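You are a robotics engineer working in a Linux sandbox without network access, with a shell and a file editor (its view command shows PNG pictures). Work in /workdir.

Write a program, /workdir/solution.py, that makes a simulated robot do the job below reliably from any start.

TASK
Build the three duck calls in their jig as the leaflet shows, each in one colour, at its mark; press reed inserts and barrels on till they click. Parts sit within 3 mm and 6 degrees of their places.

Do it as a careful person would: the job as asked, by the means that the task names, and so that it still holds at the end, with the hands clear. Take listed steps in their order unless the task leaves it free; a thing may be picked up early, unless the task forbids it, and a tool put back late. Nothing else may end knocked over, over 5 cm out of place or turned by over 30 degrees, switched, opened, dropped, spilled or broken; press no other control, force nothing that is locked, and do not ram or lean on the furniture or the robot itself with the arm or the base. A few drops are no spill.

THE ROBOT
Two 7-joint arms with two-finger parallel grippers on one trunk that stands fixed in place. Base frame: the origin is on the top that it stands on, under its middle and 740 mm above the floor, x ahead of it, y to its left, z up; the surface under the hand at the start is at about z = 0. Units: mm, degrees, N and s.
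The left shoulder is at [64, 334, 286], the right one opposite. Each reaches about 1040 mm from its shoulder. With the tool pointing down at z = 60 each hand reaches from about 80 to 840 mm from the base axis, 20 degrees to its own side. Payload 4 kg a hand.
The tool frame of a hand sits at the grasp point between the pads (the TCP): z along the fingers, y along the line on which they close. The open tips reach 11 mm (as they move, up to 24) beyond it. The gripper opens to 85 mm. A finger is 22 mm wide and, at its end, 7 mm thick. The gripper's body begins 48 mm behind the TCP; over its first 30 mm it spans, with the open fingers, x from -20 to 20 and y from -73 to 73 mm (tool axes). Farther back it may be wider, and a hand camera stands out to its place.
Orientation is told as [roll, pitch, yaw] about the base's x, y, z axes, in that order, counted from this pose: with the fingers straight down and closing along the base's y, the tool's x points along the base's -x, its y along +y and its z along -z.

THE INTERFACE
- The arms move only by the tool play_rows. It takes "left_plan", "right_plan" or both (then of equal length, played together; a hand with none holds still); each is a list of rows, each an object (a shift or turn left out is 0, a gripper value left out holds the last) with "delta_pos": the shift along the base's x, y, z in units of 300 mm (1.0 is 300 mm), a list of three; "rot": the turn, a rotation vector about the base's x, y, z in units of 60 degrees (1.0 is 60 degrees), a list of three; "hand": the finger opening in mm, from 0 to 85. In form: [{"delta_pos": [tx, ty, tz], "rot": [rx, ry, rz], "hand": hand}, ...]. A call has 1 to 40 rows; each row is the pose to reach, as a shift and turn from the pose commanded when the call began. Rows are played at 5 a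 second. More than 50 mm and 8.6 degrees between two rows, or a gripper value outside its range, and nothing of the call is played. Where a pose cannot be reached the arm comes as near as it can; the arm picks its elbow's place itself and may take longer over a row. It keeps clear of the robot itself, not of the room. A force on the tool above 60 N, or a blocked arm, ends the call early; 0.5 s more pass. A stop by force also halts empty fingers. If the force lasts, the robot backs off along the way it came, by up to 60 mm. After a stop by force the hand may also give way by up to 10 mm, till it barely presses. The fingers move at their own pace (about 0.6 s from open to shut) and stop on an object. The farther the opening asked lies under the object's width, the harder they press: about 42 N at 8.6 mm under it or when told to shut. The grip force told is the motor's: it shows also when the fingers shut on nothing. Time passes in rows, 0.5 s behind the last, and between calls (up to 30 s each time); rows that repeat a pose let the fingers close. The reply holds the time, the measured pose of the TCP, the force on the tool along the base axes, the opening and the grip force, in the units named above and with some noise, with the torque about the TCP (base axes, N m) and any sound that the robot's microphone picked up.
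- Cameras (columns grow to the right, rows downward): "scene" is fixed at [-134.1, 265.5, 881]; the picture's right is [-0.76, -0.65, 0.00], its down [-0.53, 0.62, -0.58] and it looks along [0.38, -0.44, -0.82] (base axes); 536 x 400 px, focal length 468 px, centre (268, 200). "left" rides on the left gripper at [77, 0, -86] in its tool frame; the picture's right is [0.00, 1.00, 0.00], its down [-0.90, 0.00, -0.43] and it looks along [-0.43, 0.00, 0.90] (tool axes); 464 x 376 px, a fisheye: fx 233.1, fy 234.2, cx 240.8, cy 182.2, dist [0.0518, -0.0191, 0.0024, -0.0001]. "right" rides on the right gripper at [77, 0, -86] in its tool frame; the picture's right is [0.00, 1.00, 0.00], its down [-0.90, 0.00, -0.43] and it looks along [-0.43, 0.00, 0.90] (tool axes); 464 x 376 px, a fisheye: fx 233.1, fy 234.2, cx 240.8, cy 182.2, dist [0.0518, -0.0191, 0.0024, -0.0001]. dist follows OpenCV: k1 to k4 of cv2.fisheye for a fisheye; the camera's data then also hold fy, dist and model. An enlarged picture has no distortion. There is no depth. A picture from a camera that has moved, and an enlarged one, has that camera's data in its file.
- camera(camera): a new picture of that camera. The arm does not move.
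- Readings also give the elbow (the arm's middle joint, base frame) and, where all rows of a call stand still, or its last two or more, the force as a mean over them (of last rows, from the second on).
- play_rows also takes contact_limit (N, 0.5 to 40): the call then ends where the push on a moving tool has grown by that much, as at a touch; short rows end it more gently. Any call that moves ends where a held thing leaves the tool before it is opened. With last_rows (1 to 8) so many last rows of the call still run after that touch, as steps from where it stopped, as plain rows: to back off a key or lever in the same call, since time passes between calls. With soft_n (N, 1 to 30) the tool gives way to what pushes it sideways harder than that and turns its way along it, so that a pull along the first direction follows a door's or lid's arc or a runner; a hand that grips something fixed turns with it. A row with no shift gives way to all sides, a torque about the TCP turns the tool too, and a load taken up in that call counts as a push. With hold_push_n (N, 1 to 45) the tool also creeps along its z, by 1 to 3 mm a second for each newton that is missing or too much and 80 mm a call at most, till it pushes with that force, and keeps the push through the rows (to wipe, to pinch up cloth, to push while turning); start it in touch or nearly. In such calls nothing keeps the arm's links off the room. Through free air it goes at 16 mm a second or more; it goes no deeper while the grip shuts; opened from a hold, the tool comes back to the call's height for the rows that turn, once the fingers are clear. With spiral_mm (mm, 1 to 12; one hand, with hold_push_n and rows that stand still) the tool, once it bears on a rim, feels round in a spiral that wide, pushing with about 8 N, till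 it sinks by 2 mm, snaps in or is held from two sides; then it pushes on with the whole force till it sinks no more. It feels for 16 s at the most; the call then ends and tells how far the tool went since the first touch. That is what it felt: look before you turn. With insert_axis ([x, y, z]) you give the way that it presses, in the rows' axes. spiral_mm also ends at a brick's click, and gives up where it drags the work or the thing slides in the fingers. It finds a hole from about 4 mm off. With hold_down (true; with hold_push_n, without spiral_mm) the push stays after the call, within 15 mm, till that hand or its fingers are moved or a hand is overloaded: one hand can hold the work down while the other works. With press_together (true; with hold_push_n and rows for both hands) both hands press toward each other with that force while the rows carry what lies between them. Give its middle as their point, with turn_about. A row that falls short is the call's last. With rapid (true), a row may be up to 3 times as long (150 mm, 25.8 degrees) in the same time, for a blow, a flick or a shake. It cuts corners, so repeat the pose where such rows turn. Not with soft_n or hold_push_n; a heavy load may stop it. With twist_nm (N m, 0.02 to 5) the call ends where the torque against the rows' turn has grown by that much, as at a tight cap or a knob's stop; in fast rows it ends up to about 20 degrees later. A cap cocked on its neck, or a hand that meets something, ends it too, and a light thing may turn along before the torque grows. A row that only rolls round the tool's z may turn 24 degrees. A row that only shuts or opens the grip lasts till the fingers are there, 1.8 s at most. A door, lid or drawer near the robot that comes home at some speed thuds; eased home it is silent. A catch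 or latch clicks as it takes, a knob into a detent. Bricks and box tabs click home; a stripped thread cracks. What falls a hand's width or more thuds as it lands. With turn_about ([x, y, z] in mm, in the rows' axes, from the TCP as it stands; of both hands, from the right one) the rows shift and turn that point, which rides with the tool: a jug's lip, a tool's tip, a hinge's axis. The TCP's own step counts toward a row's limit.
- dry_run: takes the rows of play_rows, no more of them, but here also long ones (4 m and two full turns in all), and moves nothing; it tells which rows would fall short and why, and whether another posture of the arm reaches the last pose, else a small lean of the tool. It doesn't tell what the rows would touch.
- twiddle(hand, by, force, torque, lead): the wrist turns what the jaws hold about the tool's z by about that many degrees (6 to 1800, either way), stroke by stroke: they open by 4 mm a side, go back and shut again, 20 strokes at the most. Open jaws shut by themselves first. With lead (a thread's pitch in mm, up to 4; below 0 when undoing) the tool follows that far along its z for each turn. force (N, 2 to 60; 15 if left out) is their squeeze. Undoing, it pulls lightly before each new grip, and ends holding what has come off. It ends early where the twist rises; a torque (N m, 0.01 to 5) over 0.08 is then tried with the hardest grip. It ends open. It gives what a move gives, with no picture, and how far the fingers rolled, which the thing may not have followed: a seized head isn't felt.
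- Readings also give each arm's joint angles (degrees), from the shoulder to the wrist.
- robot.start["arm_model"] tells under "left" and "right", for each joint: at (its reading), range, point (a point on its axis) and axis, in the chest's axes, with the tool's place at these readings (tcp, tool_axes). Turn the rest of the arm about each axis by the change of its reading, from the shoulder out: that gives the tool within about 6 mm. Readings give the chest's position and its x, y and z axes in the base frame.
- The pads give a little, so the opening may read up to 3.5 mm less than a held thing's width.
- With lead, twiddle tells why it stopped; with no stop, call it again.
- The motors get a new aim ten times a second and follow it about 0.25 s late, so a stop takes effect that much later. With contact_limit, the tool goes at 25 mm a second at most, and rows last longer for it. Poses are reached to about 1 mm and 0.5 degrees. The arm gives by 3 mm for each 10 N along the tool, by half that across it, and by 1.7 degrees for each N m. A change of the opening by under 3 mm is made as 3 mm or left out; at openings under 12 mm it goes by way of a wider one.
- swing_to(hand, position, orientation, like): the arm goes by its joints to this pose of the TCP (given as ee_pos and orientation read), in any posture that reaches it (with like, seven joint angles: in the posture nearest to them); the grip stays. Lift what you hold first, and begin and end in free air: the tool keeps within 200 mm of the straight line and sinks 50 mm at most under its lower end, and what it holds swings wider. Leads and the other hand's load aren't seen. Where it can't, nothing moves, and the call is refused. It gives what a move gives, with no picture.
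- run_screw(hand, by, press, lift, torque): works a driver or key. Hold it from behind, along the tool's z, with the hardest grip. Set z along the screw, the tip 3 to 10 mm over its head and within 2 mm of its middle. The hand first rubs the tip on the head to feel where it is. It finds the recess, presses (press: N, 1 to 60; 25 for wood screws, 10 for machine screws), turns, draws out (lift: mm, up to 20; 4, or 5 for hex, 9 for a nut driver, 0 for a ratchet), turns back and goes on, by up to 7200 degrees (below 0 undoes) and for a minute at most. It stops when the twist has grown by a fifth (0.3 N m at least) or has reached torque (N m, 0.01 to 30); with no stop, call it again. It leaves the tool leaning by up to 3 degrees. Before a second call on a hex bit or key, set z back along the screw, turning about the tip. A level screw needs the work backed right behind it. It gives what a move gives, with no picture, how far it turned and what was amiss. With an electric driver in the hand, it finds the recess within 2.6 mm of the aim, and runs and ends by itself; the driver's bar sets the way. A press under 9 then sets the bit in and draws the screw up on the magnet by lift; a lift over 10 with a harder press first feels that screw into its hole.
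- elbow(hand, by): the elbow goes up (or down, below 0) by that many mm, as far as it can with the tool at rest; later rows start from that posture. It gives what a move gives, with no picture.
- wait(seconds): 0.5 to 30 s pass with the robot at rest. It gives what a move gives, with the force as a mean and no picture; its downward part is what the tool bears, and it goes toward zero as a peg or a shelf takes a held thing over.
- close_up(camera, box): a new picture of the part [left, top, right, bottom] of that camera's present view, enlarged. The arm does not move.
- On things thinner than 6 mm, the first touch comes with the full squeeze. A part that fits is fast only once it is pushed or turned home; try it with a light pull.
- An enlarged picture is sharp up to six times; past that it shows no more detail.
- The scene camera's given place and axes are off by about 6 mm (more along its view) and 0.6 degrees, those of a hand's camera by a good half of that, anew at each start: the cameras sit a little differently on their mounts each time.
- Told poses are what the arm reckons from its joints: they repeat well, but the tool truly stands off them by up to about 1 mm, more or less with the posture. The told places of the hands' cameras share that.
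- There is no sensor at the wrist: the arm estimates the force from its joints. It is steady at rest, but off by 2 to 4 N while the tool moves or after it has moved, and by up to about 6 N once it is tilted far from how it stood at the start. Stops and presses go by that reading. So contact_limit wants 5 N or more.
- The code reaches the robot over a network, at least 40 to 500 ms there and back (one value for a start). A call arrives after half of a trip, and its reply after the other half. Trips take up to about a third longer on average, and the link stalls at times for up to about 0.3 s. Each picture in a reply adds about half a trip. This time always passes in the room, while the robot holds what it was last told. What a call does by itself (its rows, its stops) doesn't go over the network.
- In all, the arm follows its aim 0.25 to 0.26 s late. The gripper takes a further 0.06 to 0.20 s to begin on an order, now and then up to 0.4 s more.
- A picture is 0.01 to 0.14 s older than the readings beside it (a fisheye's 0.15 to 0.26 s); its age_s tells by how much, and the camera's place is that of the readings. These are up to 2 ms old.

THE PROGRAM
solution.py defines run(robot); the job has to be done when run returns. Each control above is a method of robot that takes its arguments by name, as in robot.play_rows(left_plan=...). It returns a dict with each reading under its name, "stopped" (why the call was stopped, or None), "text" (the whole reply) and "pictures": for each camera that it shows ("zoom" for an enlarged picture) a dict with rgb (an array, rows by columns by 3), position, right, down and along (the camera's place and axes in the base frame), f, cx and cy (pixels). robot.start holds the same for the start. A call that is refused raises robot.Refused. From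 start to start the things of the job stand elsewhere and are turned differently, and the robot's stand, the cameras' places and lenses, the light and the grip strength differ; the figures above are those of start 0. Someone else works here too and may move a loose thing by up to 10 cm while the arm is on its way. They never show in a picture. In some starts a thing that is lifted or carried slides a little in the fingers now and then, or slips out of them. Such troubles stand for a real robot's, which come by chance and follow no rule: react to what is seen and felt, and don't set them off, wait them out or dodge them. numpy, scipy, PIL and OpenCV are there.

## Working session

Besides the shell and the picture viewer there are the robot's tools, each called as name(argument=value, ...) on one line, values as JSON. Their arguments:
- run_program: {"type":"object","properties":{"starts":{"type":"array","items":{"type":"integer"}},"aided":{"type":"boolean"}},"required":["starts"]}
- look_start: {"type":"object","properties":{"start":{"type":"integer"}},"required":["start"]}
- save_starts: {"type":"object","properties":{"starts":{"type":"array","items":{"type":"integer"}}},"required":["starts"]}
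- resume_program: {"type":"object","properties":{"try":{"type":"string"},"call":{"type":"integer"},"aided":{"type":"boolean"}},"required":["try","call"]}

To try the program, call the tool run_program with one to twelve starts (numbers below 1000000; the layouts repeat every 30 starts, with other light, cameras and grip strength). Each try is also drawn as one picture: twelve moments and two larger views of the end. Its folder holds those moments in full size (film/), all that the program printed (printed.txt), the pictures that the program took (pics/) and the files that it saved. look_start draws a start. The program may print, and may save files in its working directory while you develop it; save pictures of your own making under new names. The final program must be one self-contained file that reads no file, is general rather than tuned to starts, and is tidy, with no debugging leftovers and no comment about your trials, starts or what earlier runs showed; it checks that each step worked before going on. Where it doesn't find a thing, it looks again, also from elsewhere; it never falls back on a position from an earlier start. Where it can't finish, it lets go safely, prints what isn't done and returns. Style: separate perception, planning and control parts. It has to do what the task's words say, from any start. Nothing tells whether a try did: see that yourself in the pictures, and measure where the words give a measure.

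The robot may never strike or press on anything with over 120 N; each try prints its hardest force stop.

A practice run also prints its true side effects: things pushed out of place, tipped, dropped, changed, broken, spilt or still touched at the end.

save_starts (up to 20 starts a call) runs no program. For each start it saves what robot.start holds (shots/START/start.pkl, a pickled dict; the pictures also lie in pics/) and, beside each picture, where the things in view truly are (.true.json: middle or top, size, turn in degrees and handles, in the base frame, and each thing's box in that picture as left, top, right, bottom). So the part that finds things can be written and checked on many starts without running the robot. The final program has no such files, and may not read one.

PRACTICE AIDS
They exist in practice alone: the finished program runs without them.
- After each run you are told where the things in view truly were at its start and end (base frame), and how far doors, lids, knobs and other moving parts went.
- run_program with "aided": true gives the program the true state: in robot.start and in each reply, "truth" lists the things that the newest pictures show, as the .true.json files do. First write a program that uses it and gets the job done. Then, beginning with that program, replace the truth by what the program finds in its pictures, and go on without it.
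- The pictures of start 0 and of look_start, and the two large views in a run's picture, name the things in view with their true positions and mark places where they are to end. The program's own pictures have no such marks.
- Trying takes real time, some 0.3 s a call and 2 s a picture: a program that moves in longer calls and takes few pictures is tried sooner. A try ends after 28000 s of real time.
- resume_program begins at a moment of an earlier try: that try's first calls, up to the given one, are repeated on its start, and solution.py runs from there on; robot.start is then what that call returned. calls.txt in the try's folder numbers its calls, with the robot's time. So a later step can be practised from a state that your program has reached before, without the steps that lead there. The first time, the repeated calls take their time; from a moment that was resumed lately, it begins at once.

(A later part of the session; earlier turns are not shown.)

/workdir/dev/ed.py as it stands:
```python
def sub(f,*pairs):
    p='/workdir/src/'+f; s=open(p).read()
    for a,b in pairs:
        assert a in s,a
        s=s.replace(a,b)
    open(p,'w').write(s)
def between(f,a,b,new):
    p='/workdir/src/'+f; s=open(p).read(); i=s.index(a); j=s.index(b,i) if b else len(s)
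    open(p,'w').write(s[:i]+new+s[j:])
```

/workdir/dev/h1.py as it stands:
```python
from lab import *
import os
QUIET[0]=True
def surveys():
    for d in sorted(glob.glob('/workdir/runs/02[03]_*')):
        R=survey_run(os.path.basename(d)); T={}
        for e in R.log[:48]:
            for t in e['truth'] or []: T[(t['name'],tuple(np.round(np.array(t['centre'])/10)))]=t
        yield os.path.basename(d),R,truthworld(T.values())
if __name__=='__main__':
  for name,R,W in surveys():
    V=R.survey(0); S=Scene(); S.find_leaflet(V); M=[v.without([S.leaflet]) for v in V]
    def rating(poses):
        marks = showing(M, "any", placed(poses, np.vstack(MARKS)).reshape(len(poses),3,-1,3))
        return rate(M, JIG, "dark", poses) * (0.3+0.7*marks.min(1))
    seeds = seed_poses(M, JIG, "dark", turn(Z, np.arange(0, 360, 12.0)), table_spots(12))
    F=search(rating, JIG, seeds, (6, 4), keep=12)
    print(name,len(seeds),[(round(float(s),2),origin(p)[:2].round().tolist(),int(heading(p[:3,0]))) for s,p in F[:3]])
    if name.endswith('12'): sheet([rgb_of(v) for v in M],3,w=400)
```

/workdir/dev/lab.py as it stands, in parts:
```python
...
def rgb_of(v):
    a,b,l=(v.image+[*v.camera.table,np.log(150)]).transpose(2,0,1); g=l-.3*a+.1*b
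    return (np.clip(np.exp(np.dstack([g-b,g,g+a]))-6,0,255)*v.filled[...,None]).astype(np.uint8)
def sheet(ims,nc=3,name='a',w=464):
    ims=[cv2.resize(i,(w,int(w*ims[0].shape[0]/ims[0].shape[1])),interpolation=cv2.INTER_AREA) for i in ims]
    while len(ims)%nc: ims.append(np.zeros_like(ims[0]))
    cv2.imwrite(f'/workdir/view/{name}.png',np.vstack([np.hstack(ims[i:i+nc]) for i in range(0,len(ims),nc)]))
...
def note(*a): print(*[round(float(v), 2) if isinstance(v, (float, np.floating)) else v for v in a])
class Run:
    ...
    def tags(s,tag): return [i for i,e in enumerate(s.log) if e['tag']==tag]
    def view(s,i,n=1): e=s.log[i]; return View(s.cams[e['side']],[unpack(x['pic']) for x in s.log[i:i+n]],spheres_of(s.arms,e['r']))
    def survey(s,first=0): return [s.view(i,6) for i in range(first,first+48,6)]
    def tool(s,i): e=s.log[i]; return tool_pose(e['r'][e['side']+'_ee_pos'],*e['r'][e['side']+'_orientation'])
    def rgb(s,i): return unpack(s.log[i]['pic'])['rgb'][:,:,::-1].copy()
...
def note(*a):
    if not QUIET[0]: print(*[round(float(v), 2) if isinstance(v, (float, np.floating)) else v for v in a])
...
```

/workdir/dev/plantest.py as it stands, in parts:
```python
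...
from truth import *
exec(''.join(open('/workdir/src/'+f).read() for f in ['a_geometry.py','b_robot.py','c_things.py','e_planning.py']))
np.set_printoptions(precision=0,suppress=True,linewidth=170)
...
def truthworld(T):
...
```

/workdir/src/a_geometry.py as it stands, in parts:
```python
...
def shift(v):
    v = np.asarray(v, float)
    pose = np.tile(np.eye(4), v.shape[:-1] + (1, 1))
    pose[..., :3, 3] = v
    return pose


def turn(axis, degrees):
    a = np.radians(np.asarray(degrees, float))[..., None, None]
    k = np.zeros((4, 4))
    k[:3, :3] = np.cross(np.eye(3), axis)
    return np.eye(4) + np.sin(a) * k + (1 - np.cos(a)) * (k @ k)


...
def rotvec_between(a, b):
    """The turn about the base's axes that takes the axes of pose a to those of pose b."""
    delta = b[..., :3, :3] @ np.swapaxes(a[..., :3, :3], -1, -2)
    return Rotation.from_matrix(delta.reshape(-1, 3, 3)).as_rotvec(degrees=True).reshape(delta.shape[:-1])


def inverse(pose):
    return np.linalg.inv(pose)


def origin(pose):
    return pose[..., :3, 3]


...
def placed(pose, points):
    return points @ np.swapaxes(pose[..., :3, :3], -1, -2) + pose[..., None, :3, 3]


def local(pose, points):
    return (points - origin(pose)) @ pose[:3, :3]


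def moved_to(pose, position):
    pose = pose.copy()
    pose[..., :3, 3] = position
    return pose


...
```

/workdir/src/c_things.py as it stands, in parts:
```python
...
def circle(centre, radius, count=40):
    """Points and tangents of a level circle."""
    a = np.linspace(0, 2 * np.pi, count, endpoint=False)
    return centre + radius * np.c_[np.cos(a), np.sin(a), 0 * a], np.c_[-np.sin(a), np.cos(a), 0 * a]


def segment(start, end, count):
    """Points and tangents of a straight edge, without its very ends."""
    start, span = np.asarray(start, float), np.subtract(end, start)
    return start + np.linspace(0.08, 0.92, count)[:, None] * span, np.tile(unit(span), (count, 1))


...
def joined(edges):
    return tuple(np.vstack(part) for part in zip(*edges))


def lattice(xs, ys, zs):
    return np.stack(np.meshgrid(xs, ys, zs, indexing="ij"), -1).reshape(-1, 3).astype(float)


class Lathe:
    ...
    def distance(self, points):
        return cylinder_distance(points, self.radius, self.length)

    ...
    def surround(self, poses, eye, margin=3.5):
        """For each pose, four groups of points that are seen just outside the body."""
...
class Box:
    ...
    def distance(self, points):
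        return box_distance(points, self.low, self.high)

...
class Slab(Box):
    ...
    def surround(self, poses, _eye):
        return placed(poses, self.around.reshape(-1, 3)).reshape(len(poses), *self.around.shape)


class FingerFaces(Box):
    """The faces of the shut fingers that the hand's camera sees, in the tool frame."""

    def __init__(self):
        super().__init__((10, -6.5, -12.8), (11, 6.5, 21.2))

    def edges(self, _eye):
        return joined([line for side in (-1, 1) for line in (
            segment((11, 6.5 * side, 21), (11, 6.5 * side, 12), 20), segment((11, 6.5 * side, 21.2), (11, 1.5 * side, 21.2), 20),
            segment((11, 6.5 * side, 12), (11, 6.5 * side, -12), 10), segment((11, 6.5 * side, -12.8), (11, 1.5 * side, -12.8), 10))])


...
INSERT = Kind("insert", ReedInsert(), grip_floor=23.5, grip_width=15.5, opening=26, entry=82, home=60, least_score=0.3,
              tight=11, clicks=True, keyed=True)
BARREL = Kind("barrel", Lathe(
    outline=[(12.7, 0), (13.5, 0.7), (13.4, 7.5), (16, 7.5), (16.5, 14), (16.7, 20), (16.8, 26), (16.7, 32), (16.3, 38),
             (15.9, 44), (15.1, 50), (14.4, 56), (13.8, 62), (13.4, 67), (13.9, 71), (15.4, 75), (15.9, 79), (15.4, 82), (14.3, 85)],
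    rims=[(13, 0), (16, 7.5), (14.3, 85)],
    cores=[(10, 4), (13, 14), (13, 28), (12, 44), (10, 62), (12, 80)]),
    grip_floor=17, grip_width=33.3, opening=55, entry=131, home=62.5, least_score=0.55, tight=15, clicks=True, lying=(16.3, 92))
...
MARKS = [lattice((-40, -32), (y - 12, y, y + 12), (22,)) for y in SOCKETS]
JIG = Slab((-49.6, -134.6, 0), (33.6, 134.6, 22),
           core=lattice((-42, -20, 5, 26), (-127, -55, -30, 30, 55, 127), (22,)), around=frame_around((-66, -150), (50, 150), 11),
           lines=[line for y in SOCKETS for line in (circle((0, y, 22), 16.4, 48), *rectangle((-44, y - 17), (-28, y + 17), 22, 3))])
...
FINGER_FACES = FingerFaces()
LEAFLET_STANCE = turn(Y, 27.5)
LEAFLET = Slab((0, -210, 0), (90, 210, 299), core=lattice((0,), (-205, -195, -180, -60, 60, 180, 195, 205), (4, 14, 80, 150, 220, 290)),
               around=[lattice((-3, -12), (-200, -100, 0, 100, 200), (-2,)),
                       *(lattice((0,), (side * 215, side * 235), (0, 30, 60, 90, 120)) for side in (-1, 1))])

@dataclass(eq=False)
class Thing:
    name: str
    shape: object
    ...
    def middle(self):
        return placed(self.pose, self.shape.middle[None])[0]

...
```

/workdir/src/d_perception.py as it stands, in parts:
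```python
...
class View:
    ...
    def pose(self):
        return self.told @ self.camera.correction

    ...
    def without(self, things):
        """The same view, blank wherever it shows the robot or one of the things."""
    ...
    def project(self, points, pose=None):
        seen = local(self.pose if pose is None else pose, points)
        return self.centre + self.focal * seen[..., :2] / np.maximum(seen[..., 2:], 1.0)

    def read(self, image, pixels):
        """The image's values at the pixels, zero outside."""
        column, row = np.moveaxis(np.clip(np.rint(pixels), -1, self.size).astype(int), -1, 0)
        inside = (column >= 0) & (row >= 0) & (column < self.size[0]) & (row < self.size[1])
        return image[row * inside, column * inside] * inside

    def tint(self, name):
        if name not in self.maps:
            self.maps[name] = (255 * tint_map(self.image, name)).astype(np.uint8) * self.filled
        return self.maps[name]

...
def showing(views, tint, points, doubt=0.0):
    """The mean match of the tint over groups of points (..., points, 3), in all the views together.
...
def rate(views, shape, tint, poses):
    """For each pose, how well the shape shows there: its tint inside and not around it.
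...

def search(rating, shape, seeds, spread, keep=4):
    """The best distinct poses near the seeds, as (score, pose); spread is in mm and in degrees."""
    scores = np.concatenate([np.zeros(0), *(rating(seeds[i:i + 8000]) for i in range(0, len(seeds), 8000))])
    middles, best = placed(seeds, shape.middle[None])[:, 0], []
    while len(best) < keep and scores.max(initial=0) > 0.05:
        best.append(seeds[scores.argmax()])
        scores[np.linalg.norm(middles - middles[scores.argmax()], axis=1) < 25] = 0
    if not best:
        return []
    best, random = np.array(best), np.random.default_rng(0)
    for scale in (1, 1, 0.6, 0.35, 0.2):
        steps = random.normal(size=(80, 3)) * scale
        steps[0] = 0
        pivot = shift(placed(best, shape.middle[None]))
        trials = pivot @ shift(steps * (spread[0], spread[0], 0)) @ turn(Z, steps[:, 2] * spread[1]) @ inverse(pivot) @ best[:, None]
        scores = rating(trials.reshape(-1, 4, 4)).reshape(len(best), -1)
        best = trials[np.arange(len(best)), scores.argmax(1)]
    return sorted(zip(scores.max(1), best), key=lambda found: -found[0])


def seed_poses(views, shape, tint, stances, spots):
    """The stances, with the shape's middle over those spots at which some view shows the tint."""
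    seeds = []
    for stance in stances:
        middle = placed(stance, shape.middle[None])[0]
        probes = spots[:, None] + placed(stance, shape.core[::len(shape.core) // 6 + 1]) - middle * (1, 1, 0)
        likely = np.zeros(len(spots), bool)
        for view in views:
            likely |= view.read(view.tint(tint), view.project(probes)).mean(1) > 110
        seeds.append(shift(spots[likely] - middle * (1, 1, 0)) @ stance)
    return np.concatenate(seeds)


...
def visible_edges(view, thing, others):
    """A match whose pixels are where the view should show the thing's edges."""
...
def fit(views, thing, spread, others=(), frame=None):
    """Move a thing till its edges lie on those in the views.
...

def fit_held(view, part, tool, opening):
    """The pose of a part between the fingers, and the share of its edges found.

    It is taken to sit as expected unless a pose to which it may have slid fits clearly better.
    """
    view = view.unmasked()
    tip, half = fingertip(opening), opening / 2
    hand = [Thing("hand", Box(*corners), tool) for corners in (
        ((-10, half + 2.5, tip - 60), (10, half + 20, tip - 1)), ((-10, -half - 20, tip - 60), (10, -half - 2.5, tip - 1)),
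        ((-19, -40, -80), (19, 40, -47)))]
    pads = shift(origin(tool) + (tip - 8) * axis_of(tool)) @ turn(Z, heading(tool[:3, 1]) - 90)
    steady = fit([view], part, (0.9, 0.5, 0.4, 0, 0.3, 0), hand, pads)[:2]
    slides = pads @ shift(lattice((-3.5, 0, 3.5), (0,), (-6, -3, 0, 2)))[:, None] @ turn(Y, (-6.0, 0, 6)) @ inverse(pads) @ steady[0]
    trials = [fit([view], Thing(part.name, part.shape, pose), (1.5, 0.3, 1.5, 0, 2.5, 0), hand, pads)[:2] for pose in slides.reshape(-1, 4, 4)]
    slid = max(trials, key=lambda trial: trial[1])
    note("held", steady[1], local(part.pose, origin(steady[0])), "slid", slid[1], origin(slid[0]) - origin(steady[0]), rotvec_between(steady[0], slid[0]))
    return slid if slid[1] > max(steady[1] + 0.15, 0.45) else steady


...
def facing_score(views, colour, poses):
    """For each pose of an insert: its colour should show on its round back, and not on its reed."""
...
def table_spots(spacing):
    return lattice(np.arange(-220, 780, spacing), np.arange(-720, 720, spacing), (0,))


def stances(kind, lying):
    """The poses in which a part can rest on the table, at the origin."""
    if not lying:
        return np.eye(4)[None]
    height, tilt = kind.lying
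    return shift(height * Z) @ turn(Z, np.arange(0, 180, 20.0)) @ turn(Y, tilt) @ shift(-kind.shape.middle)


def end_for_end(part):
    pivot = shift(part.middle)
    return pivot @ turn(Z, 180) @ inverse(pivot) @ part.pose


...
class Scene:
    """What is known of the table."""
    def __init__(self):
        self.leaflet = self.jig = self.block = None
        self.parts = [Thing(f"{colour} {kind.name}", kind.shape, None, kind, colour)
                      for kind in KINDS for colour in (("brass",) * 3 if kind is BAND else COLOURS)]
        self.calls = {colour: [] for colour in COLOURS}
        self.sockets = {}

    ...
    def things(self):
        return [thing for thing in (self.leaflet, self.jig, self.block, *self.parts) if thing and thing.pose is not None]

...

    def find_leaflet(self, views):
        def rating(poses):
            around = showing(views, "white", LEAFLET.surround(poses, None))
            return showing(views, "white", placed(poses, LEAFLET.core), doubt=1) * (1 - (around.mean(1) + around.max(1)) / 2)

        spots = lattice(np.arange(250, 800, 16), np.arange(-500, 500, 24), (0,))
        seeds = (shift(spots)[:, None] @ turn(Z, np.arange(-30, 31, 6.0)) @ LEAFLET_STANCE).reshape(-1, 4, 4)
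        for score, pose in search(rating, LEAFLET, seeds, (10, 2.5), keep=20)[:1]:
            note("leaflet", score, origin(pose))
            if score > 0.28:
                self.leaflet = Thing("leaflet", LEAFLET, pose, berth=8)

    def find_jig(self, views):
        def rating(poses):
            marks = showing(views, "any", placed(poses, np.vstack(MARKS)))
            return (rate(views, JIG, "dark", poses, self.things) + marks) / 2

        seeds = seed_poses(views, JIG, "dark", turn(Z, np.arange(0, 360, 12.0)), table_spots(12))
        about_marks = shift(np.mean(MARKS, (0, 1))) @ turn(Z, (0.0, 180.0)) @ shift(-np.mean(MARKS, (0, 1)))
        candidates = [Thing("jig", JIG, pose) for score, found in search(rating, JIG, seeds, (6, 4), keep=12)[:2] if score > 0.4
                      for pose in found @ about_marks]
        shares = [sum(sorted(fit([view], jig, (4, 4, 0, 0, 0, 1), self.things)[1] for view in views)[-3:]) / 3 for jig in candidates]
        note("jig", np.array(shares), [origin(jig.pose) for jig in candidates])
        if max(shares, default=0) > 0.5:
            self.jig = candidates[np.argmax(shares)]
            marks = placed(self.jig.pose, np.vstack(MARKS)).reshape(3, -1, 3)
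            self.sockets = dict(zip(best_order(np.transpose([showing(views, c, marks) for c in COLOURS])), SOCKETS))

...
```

View /workdir/view/a.png

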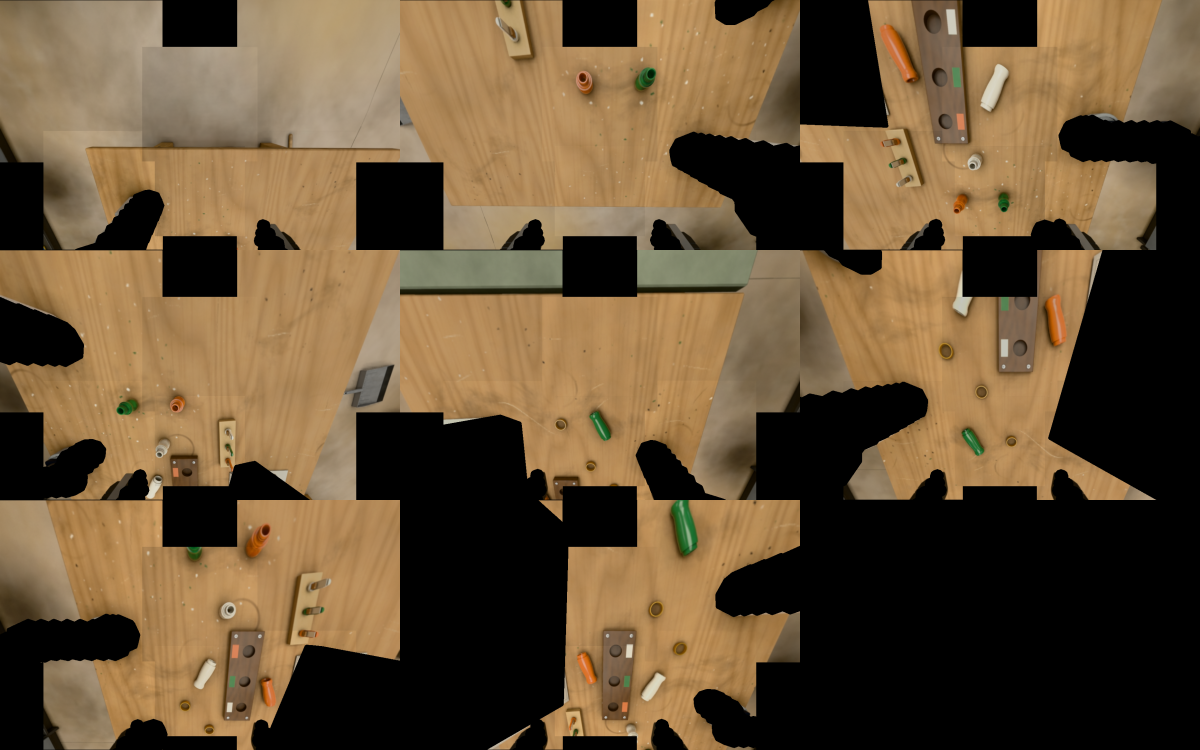

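```bash
cd /workdir/dev; cat > e1.py <<'E'
from ed import *
between('d_perception.py','def search(rating','def seed_poses',
'''def best_apart(shape, poses, scores, keep, apart):
    """The indices of the best poses whose middles lie apart."""
    middles, scores, best = placed(poses, shape.middle[None])[:, 0], scores.copy(), []
    while len(best) < keep and scores.max(initial=0) > 0.05:
        best.append(scores.argmax())
        scores[np.linalg.norm(middles - middles[best[-1]], axis=1) < apart] = 0
    return best


def search(rating, shape, seeds, spread, keep=4):
    """The best distinct poses near the seeds, as (score, pose); spread is in mm and in degrees."""
    scores = np.concatenate([np.zeros(0), *(rating(seeds[i:i + 8000]) for i in range(0, len(seeds), 8000))])
    best, random = seeds[best_apart(shape, seeds, scores, keep, 25)], np.random.default_rng(0)
    if not len(best):
        return []
    for scale in (1, 1, 0.6, 0.35, 0.2):
        steps = random.normal(size=(80, 3)) * scale
        steps[0] = 0
        pivot = shift(placed(best, shape.middle[None]))
        trials = pivot @ shift(steps * (spread[0], spread[0], 0)) @ turn(Z, steps[:, 2] * spread[1]) @ inverse(pivot) @ best[:, None]
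        scores = rating(trials.reshape(-1, 4, 4)).reshape(len(best), -1)
        best, scores = trials[np.arange(len(best)), scores.argmax(1)], scores.max(1)
    return [(scores[i], best[i]) for i in best_apart(shape, best, scores, keep, 12)]


''')
between('d_perception.py','    def find_jig(','        note("jig"',
'''    def find_jig(self, views):
        def rating(poses):
            marks = showing(clear, "any", placed(poses, np.vstack(MARKS)).reshape(len(poses), len(MARKS), -1, 3))
            return rate(clear, JIG, "dark", poses) * (0.3 + 0.7 * marks.min(1))

        clear = [view.without(self.things) for view in views]
        seeds = seed_poses(clear, JIG, "dark", turn(Z, np.arange(0, 360, 12.0)), table_spots(12))
        candidates = [Thing("jig", JIG, pose) for _, pose in search(rating, JIG, seeds, (6, 4), keep=12)[:3]]
        shares = [edge_support(views, jig, (4, 4, 0, 0, 0, 1), self.things) for jig in candidates]
''')
sub('d_perception.py',("> 0.5:\n            self.jig","> 0.6:\n            self.jig"),
("def fit_held(",'''def edge_support(views, thing, spread, others):
    """The share of a thing's edges that is found in the three views that show it best."""
    return sum(sorted(fit([view], thing, spread, others)[1] for view in views)[-3:]) / min(3, len(views))


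def fit_held('''))
E
python3 e1.py; cat > h2.py <<'E'
from h1 import *
for name,R,W in surveys():
    V=R.survey(0); S=Scene(); S.find_leaflet(V); S.find_jig(V)
    L=[t for t in W if t.name=='leaflet'][0]
    print(name,'leaflet err',(origin(S.leaflet.pose)-origin(L.pose))[:2].round(),rotvec_between(L.pose,S.leaflet.pose)[2].round(1),'jig',S.jig is not None,end=' ')
    M=[v.without([S.leaflet]) for v in V]; out=[]
    for kind,colour in dict.fromkeys((p.kind,p.colour) for p in S.loose if p.kind is not INSERT):
        lying=kind is BARREL
        seeds = seed_poses(M, kind.shape, colour, stances(kind, lying), table_spots(8 if lying else 5))
        seeds = seeds[S.jig.distance(placed(seeds, kind.shape.middle[None])[:, 0] * (1, 1, 0)) > 8]
        F=search(lambda poses: rate(M, kind.shape, colour, poses), kind.shape, seeds, (3, 7 * lying), keep=6)
        tr,fa=[],[]
        for s,p in F[:5]:
            t=Thing('x',kind.shape,p,kind); sp=(2.5,2.5,0,0,0,3*lying)
            e=max(edge_support(V,Thing('x',kind.shape,q),sp,S.things) for q in ([p,end_for_end(t)] if lying else [p]))
            ok=any(w.kind is kind and w.colour==colour and np.linalg.norm(w.middle-t.middle)<10 for w in W)
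            (tr if ok else fa).append((int(s*100),int(e*100)))
        out.append(f"{kind.name[:3]}{colour[0]} {min(tr,key=sum) if tr else None}{len(tr) if len(tr)!=1 else ''}/{max(fa,key=sum) if fa else ''}".replace(', ',','))
    print(' '.join(out),flush=True)
E
time python3 h2.py
```

```text
020_start2 leaflet err [ 0. -5.] 0.1 jig True belo (84,76)/(22,45) belg (83,67)/(44,24) belw (62,64)/(42,21) banb (62,62)3/(31,30) baro (85,82)/(43,46) barg (88,75)/(50,40) barw (88,84)/(50,34)
020_start3 leaflet err [3. 1.] 0.2 jig True belo (88,69)/(43,18) belg (76,36)/(39,19) belw (76,68)/(47,30) banb (54,70)3/(24,11) baro (85,82)/(49,28) barg (86,67)/(51,34) barw (85,90)/(34,34)
020_start5 leaflet err [1. 3.] -0.8 jig True belo (88,64)/(43,24) belg (85,55)/(49,32) belw (82,70)/(38,18) banb (72,64)3/(34,14) baro (87,83)/(44,49) barg (86,73)/(51,23) barw (85,84)/(52,27)
020_start6 leaflet err [2. 0.] -0.6 jig True belo (74,58)/(33,23) belg (84,67)/(42,20) belw (81,62)/(40,18) banb (67,62)3/(33,4) baro (81,75)/(34,15) barg (84,66)/(40,35) barw (88,84)/(52,29)
020_start7 leaflet err [ 4. -4.] -0.1 jig True belo (80,65)/(48,20) belg (79,38)/(34,27) belw (73,60)/(38,13) banb (55,75)3/(36,12) baro (83,84)/(42,28) barg (88,75)/(52,16) barw (79,81)/(38,22)
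020_start8 leaflet err [2. 4.] 0.2 jig True belo (73,60)/(49,32) belg (65,61)/(42,23) belw (72,66)/(37,18) banb (69,63)3/(23,35) baro (83,80)/(39,48) barg (85,74)/(52,42) barw (75,85)/(42,38)
023_start10 leaflet err [3. 0.] -0.2 jig True belo (81,64)/(46,26) belg (75,57)/(45,24) belw (66,54)/(44,15) banb (75,69)3/(36,17) baro (80,87)/(45,32) barg (84,75)/(50,47) barw (88,85)/(46,84)
023_start11 leaflet err [1. 4.] -0.3 jig True belo (72,63)/(35,17) belg (85,49)/(45,23) belw (73,66)/(39,19) banb (44,72)3/(25,9) baro (77,73)/(42,20) barg (84,64)/(40,39) barw (55,82)/(44,53)
023_start12 leaflet err [-15.  22.] -10.4 jig True belo (74,49)/(45,15) belg (79,56)/(42,20) belw (67,54)/(45,21) banb (42,36)3/(20,26) baro (77,54)/(47,19) barg (73,62)/(46,29) barw (69,79)/(46,53)
023_start13 leaflet err [2. 5.] -0.1 jig True belo (88,69)/(44,22) belg (79,59)/(38,31) belw (65,74)/(55,30) banb (73,56)3/(30,11) baro (85,83)/(41,28) barg (84,65)/(49,39) barw (84,83)/(39,35)
023_start14 leaflet err [4. 3.] -0.2 jig True belo (82,58)/(52,21) belg (82,64)/(41,23) belw (78,71)/(43,21) banb (70,59)3/(26,8) baro (85,79)/(45,24) barg (86,57)/(50,34) barw (84,82)/(46,34)
023_start15 leaflet err [2. 1.] 0.2 jig True belo (83,68)/(38,16) belg (73,63)/(38,40) belw (67,61)/(38,9) banb (50,70)3/(20,24) baro (80,80)/(43,27) barg (83,77)/(44,47) barw (50,34)2/(41,43)
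023_start16 leaflet err [14. 27.] -12.3 jig True belo (80,51)/(49,26) belg (68,67)/(48,23) belw (71,56)/(45,20) banb (50,74)3/(39,10) baro (85,86)/(43,57) barg (82,72)/(49,31) barw (76,84)/(45,41)
023_start9 leaflet err [  0. -10.] -0.9 jig True belo (79,60)/(36,18) belg (80,59)/(54,35) belw (69,64)/(36,22) banb (50,68)3/(29,28) baro (65,77)/(35,39) barg (73,59)/(40,43) barw (78,78)/(34,34)
real	3m43.992s
user	5m4.504s
sys	0m1.454s
```

```bash
cd /workdir/dev; cat > t10.py <<'E'
from h1 import *
ims=[]
for name,R,W in surveys():
    if not name.endswith(('start12','start16')): continue
    V=R.survey(0); L=[t for t in W if t.name=='leaflet'][0]; S=Scene(); S.find_leaflet(V)
    for v in (V[2],V[5],V[6],V[7]):
        im=rgb_of(v); m=v.tint('white')>128; im[m]=im[m]*(1,.7,.7)
        for P,c in ((L.pose,(0,0,255)),(S.leaflet.pose,(0,255,0))):
            for p in v.project(placed(P,LEAFLET.core)): cv2.circle(im,p.astype(int),6,c,-1)
        ims.append(im)
sheet(ims,4,w=400)
E
python3 t10.py
```

```text
(no output)
```

View /workdir/view/a.png

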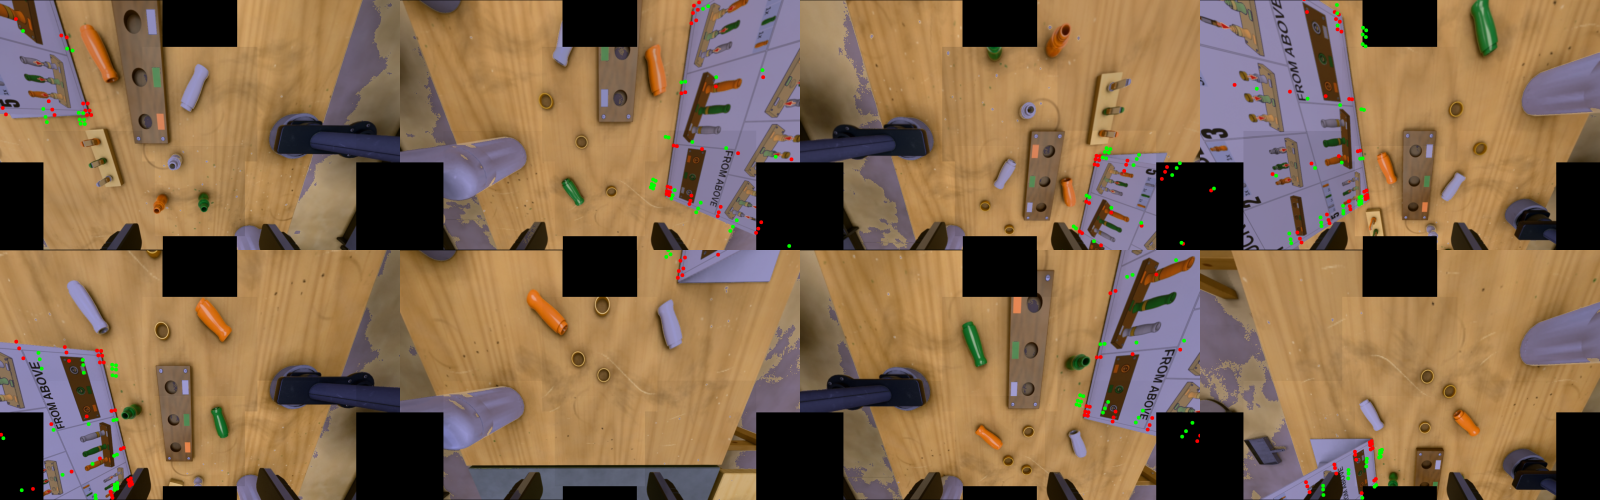

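```bash
cd /workdir/dev; cat > t10.py <<'E'
from h1 import *
class Sheet(Slab):
    def edges(self,_eye): return joined(self.lines)
LF=Sheet((0,-210,0),(90,210,299),core=LEAFLET.core,around=LEAFLET.around,lines=[segment((0,-210,1),(0,210,1),60),segment((0,-210,0),(0,-210,299),30),segment((0,210,0),(0,210,299),30)])
core=lattice((0,),np.linspace(-200,200,9),(10,80,150,220,285))
groups=np.array([lattice((-14,),np.linspace(-190,0,6),(-7,)),lattice((-14,),np.linspace(0,190,6),(-7,)),lattice((-14,0),(-225,),(0,15,30)),lattice((-14,0),(225,),(0,15,30))])
for name,R,W in surveys():
    V=R.survey(0); L=[t for t in W if t.name=='leaflet'][0]
    def r0(poses):
        around = showing(V, "white", LEAFLET.surround(poses, None))
        return showing(V, "white", placed(poses, LEAFLET.core), doubt=1) * (1 - (around.mean(1) + around.max(1)) / 2)
    rims=np.array([lattice((0,),np.linspace(-190,0,6),(6,)),lattice((0,),np.linspace(0,190,6),(6,)),lattice((0,),(-203,),np.linspace(6,150,6)),lattice((0,),(203,),np.linspace(6,150,6))])
    def r1(poses):
        around = showing(V, "white", placed(poses,groups.reshape(-1,3)).reshape(len(poses),4,-1,3))
        rim= showing(V, "white", placed(poses,rims.reshape(-1,3)).reshape(len(poses),4,-1,3),doubt=.5)
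        c=rim-around
        return showing(V, "white", placed(poses, core), doubt=1) * (c.mean(1)+c.min(1))/2
    spots = lattice(np.arange(250, 800, 12), np.arange(-500, 500, 16), (0,))
    seeds = (shift(spots)[:, None] @ turn(Z, np.arange(-30, 31, 4.0)) @ LEAFLET_STANCE).reshape(-1, 4, 4)
    t0=time.time(); F=search(r1,LEAFLET,seeds,(8,2),keep=12); s,p=F[0]
    q,sh,_=fit(V,Thing('l',LF,p),(4,4,0,0,0,1),[],shift(origin(p)))
    e=lambda p:np.r_[(origin(p)-origin(L.pose))[:2],rotvec_between(L.pose,p)[2]].round(1)
    print(name,r0(L.pose[None]),r1(L.pose[None]),round(s,2),e(p),[round(float(f[0]),2) for f in F[1:2]],round(sh,2),e(q),round(time.time()-t0))
E
python3 t10.py
```

```text
020_start2 [0.49] [0.5] 0.51 [10.4 -3.1 -0.2] [0.17] 0.61 [-0.6 -2.9 -0. ] 3
020_start3 [0.45] [0.46] 0.5 [11.5 -0.2  1.2] [0.14] 0.43 [1.9 8.1 0. ] 3
020_start5 [0.51] [0.51] 0.54 [ 5.4 -1.4  1.9] [0.19] 0.49 [-1.  -0.  -0.1] 3
020_start6 [0.47] [0.45] 0.52 [ 7.6 -7.4  2.7] [0.19] 0.43 [0.9 1.  0.1] 3
020_start7 [0.41] [0.42] 0.49 [14.9  2.7 -0. ] [0.16] 0.49 [ 2.2 -0.6  0.2] 3
020_start8 [0.45] [0.47] 0.52 [11.8 -3.4  1.2] [0.5] 0.46 [ 1.7  0.4 -0.2] 3
023_start10 [0.46] [0.44] 0.47 [11.4 -0.5 -1.2] [0.47] 0.6 [ 0.6 -2.3  0.3] 3
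023_start11 [0.42] [0.44] 0.48 [ 8.  -0.2  1.1] [0.18] 0.29 [-2.5  5.5 -0.5] 3
023_start12 [0.42] [0.42] 0.52 [ 7.5  0.9 -0.5] [0.16] 0.47 [-1.5 -2.3 -0.6] 3
023_start13 [0.44] [0.51] 0.56 [ 9.3 -0.2  1.4] [0.21] 0.49 [ 1.5  2.2 -0.2] 3
023_start14 [0.39] [0.42] 0.53 [11.2  3.8  1.1] [0.16] 0.53 [1.2 1.8 0.4] 3
023_start15 [0.53] [0.48] 0.54 [12.1  0.1  0.1] [0.18] 0.45 [-2.2  0.5  0.1] 3
023_start16 [0.37] [0.33] 0.46 [ 8.1 -0.6  2.1] [0.19] 0.43 [ 2.5 -4.  -0.5] 3
023_start9 [0.35] [0.29] 0.49 [ 4.1 -6.1 -0.5] [0.15] 0.34 [-0.8 -3.9 -2. ] 3
```

```bash
cd /workdir/dev; cat > e1.py <<'E'
from ed import *
sub('c_things.py',
('class FingerFaces(Box):','''class Leaflet(Box):
    """The standing leaflet, in the frame of its leaning front page, with four stretches of its border."""
    STANCE = turn(Y, 27.5)

    def __init__(self):
        super().__init__((0, -210, 0), (90, 210, 299))
        self.page = lattice((0,), np.linspace(-200, 200, 9), (10, 80, 150, 220, 285))
        half = np.linspace(0, 190, 6)
        self.inside = np.array([stretch for side in (-1, 1) for stretch in (
            lattice((0,), side * half, (7,)), lattice((0,), (side * 203,), np.linspace(7, 150, 6)))])
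        self.outside = np.array([stretch for side in (-1, 1) for stretch in (
            lattice((-8,), side * half, (-4,)), lattice((-14, 0), (side * 222,), (0, 15, 30)))])

    def edges(self, _eye):
        return joined([segment((0, -210, 1), (0, 210, 1), 60), *(segment((0, y, 0), (0, y, 299), 30) for y in (-210, 210))])


class FingerFaces(Box):'''))
between('c_things.py','LEAFLET_STANCE = ','\n\n@dataclass(eq','LEAFLET = Leaflet()\n')
between('d_perception.py','    def find_leaflet(','    def find_jig(',
'''    def find_leaflet(self, views):
        def white(poses, points, doubt):
            return showing(views, "white", placed(poses[:, None], points), doubt)

        def rating(poses):
            border = white(poses, LEAFLET.inside, 0.5) - white(poses, LEAFLET.outside, 0)
            return white(poses, LEAFLET.page[None], 1)[:, 0] * (border.mean(1) + border.min(1)) / 2

        spots = lattice(np.arange(250, 850, 12), np.arange(-500, 500, 16), (0,))
        seeds = (shift(spots)[:, None] @ turn(Z, np.arange(-32, 33, 4.0)) @ LEAFLET.STANCE).reshape(-1, 4, 4)
        for score, pose in search(rating, LEAFLET, seeds, (8, 2), keep=12)[:1]:
            note("leaflet", score, origin(pose))
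            if score > 0.27:
                self.leaflet = Thing("leaflet", LEAFLET, pose, berth=8)
                self.leaflet.pose = fit(views, self.leaflet, (5, 4, 0, 0, 0, 1.2), frame=shift(origin(pose)))[0]

''')
E
python3 e1.py; sed -i 's/LEAFLET_STANCE/LEAFLET.STANCE/' plantest.py; cat > t10.py <<'E'
from h1 import *
for name,R,W in surveys():
    V=R.survey(0); L=[t for t in W if t.name=='leaflet'][0]; S=Scene(); S.find_leaflet(V); p=S.leaflet.pose
    print(name,np.r_[(origin(p)-origin(L.pose))[:2],rotvec_between(L.pose,p)[2]].round(0),end=' ')
    I=[t for t in W if t.kind is INSERT]; B=[t for t in W if t.name=='block']
    for t in I:
        t.pose=moved_to(t.pose,origin(t.pose)*(1,1,0)+(0,0,4))
        e=[sum(fit([v],Thing('x',t.shape,t.pose@turn(Z,a)),(2,2,0,0,0,0),B)[1] for v in V) for a in (0,180)]
        print(t.colour[0],np.array(e),facing_score(V,t.colour,t.pose@turn(Z,(0.,180)))[0].round(1),end=' ')
    print()
ims=[]
for run in ('023_start16','023_start11'):
  R=Run(run)
  for i in R.tags('pick'):
    if R.tool(i)[2,3]<135 and R.log[i]['r'][R.log[i]['side']+'_grip_width']<30: ims.append(R.rgb(i))
sheet(ims[:6],3,w=440)
E
python3 t10.py
```

```text
020_start2 [-1. -3. -0.] o [1.93 1.75] 1.2 g [1.65 1.54] 1.3 w [1.83 1.44] 0.0 
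020_start3 [ 2.  8. -0.] o [2.21 2.03] 0.4 g [2.47 2.42] 0.4 w [2.57 2.05] 0.0 
020_start5 [-1. -0. -0.] o [2.16 1.78] 0.8 g [2.47 1.93] 0.8 w [1.23 1.19] 0.0 
020_start6 [1. 1. 0.] o [1.74 1.38] -0.6 g [1.49 1.28] -0.5 w [1.93 1.35] 0.0 
020_start7 [ 2. -0.  0.] o [2.23 2.13] 0.4 g [1.76 1.36] 0.4 w [1.18 1.06] 0.0 
020_start8 [ 2.  0. -0.] o [2.05 1.46] -0.2 g [3.04 2.44] -0.2 w [2.51 1.95] 0.0 
023_start10 [ 1. -2.  0.] o [1.84 1.4 ] -0.3 g [1.67 1.43] -0.2 w [1.27 1.11] 0.0 
023_start11 [-2.  6. -0.] o [2.15 2.02] 1.2 g [2.43 3.  ] 1.2 w [2.85 2.68] 0.0 
023_start12 [-2. -2. -1.] o [2.35 2.31] 0.9 g [2.54 2.54] 1.2 w [1.9  1.98] 0.0 
023_start13 [ 2.  2. -0.] o [2.1  2.17] 1.1 g [2.38 2.21] 1.0 w [2.56 1.88] 0.0 
023_start14 [1. 1. 0.] o [3.01 2.79] 1.2 g [2.27 1.99] 1.3 w [2.36 2.18] 0.0 
023_start15 [-2.  0.  0.] o [2.11 1.85] 0.8 g [2.22 2.28] 0.8 w [1.3  1.08] 0.0 
023_start16 [ 2.  6. -1.] o [1.88 1.82] -0.2 g [1.8  1.46] -0.2 w [1.37 0.88] 0.0 
023_start9 [-1. -4. -2.] o [2.9  2.35] 0.6 g [2.25 1.95] 0.6 w [2.44 2.4 ] 0.0 
```

View /workdir/view/a.png

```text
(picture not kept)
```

```bash
cd /workdir/dev; cat > t12.py <<'E'
from h1 import *
def picks(R,d,what):
    name=None
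    for l in open(f'/workdir/runs/{d}/notes.txt'):
        if l.startswith('== '): name=' '.join(l.split()[1:3])
        if l.startswith('pic') and f' {what} ' in l: yield name,int(l.split()[1])
def truth_at(R,i,name):
    for t in R.log[i]['truth'] or []:
        if t['name'].split()[0]==name.split()[0] and t['name'].split()[-1]==name.split()[-1]: return truthworld([t])[0]
if __name__=='__main__':
  for name,R,W in surveys():
    for what in ('pick','done'):
      for n,i in picks(R,name,what):
        if 'insert' not in n: continue
        v=R.view(i); t=truth_at(R,i,n); T=[x for x in R.things(i) if x.name!=n]
        if t is None: continue
        F=[fit([v],Thing('x',t.shape,t.pose@turn(Z,a)),(1,1,0,0,0,10),T,shift(origin(t.pose))) for a in range(0,360,30)]
        y=np.array([rotvec_between(t.pose,f[0])[2] for f in F]); s=np.array([f[1] for f in F])
        good=np.abs(y)<10; b=s.argmax()
        print(name[4:],what,n[0],'front' if local(t.pose,origin(v.pose))[0]<0 else 'back ',f"best {y[b]:5.1f} {s[b]:.2f} other {s[~good].max():.2f}@{y[~good][s[~good].argmax()]:.0f}",end=' | ')
      print()
E
time python3 t12.py | grep -v '^$'
```

```text
start2 pick o back  best   2.2 0.74 other 0.61@20 | 
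start3 pick o front best -168.2 0.63 other 0.63@-168 | start3 pick g back  best   0.2 0.64 other 0.60@17 | start3 pick w back  best   0.3 0.67 other 0.54@-12 | 
start3 done o front best  -1.3 0.55 other 0.55@-176 | start3 done g back  best  -7.1 0.53 other 0.42@15 | start3 done w back  best   0.9 0.59 other 0.48@-44 | 
start5 pick o front best 178.5 0.64 other 0.64@179 | start5 pick g front best   0.9 0.53 other 0.47@-128 | start5 pick g front best   1.0 0.52 other 0.47@135 | 
start5 done o front best 139.2 0.56 other 0.56@139 | 
start7 pick o back  best   2.7 0.75 other 0.69@15 | start7 pick g back  best   0.6 0.68 other 0.58@23 | 
start7 done o back  best -19.7 0.63 other 0.63@-20 | 
start11 pick o front best  -1.0 0.57 other 0.51@-179 | start11 pick g front best   4.7 0.54 other 0.54@162 | start11 pick w back  best   6.9 0.63 other 0.47@-21 | 
start11 done o front best  -1.9 0.45 other 0.36@179 | start11 done g front best 178.6 0.45 other 0.45@179 | start11 done w back  best  -0.7 0.52 other 0.42@13 | 
start13 pick o front best   1.0 0.51 other 0.50@151 | start13 pick g back  best   1.6 0.65 other 0.56@-19 | start13 pick w back  best  -0.1 0.49 other 0.47@173 | 
start13 done o front best   0.1 0.48 other 0.41@-138 | start13 done g back  best  -0.9 0.52 other 0.47@16 | start13 done w back  best   0.4 0.54 other 0.41@13 | 
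start16 pick o back  best   0.4 0.63 other 0.60@-20 | start16 pick g back  best  -1.8 0.69 other 0.68@-23 | 
start16 done o back  best   0.4 0.49 other 0.40@31 | 
real	0m22.197s
user	0m29.645s
sys	0m0.748s
```

```bash
cd /workdir/dev; cat > t10.py <<'E'
from t12 import *
ims=[]
for d,what,k in (('020_start3','pick',0),('023_start11','pick',1),('023_start13','done',0),('023_start11','done',1),('023_start13','pick',2),('023_start16','pick',1)):
    R=Run(d); n,i=[p for p in picks(R,d,what) if 'insert' in p[0]][k]; v=R.view(i); t=truth_at(R,i,n)
    t.pose=fit([v],t,(1,1,0,0,0,0))[0]; c=v.project(t.middle[None])[0]+(0,6); w=1.25*np.ptp(v.project(placed(t.pose,t.shape.hull)),axis=0).max(); s=440/w
    im=cv2.warpAffine(R.rgb(i),np.c_[s*np.eye(2),220-s*c],(440,440),flags=cv2.INTER_CUBIC)
    for p in visible_edges(v,t,[]).pixels: cv2.circle(im,(((p-c)*s+220)*16).astype(int),20,(255,0,255),-1,cv2.LINE_AA,4)
    ims.append(im)
sheet(ims,3,w=440)
E
python3 t10.py
```

```text
(no output)
```

View /workdir/view/a.png

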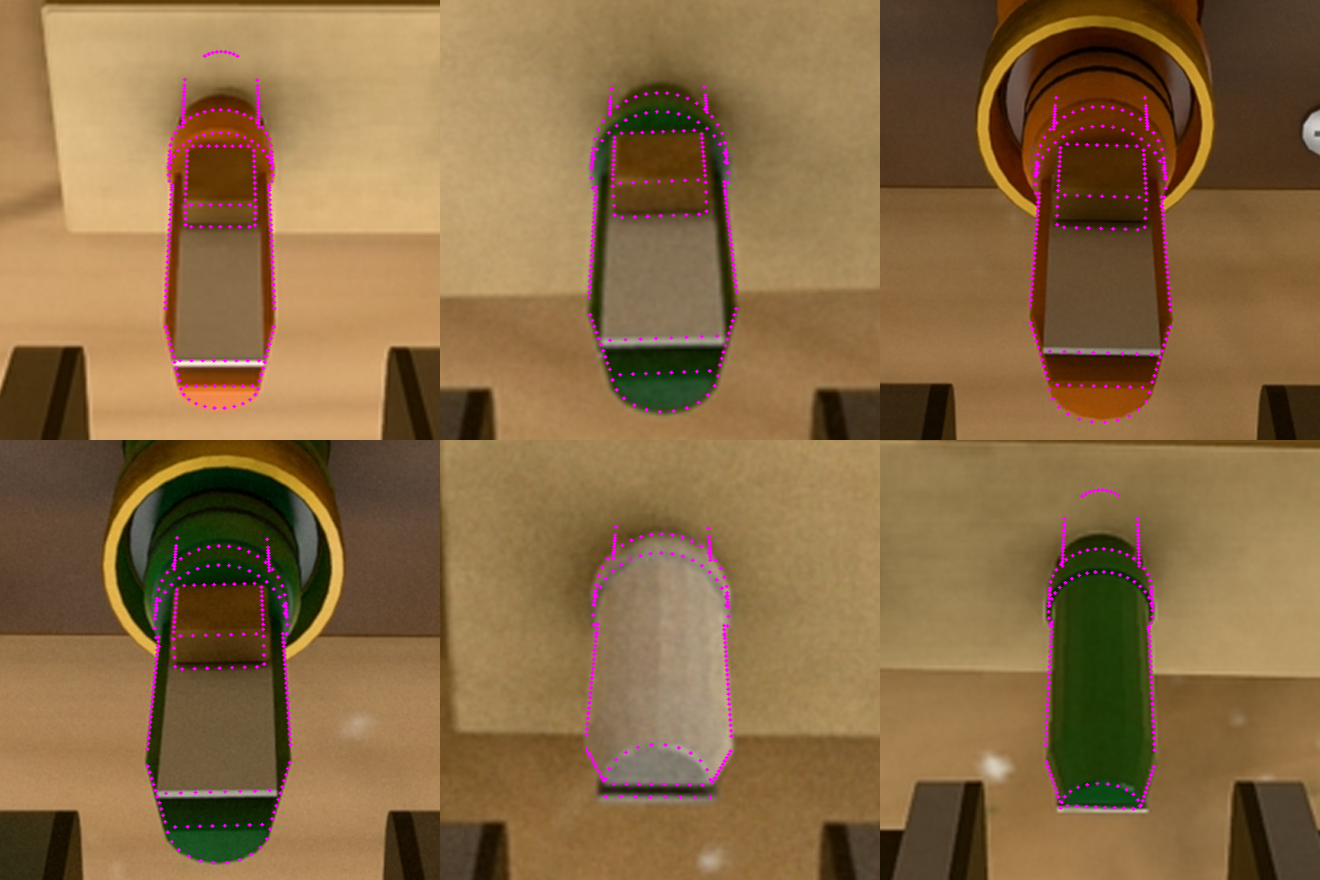

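```bash
cd /workdir/dev; cat > t13.py <<'E'
from t12 import *
a=np.radians(np.linspace(-60,60,5)); back=np.array([(7.4*np.cos(x),7.4*np.sin(x),z) for x in a for z in (32,38,44,50,56)])
P={'back':back,'reed':lattice((-1,),(-3,0,3),(48,53,58,63)),'cork':np.vstack([lattice((-5.5,),(-3,0,3),(32,36,40)),lattice((-3.5,),(-3,0,3),(42,))])}
out={}
for name,R,W in surveys():
    for what in ('pick','done'):
      for n,i in picks(R,name,what):
        if 'insert' not in n: continue
        v=R.view(i); t=truth_at(R,i,n)
        if t is None: continue
        t.pose=fit([v],t,(1,1,0,0,0,0))[0]; front=local(t.pose,origin(v.pose))[0]<0
        for k in (('reed','cork') if front else ('back',)):
            px=v.project(placed(t.pose,P[k])); h=np.array([v.read(v.image[...,c],px) for c in range(3)]).T
            out.setdefault((k,t.colour),[]).append(np.r_[np.median(h,0),v.read(v.tint(t.colour),px).mean()/255])
for k in sorted(out): a=np.array(out[k]); print(k,len(a),a.min(0),a.max(0))
E
python3 t13.py
```

```text
('back', 'green') 6 [-0.81  0.14 -0.93  0.15] [-0.25  1.2  -0.19  1.  ]
('back', 'orange') 5 [ 0.39  1.35 -0.73  0.98] [ 0.45  1.99 -0.43  1.  ]
('back', 'white') 6 [-0.17 -0.3   0.08  0.6 ] [-0.13 -0.21  0.33  0.99]
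('cork', 'green') 4 [ 0.07  0.3  -1.    0.  ] [ 0.22  1.23 -0.47  0.  ]
('cork', 'orange') 8 [ 0.23  1.1  -1.03  0.17] [ 0.29  1.4  -0.8   0.45]
('reed', 'green') 4 [-0.11 -0.2  -0.36  0.  ] [-0.05 -0.    0.03  0.  ]
('reed', 'orange') 8 [-0.09 -0.17 -0.37  0.  ] [-0.02  0.01 -0.16  0.  ]
```

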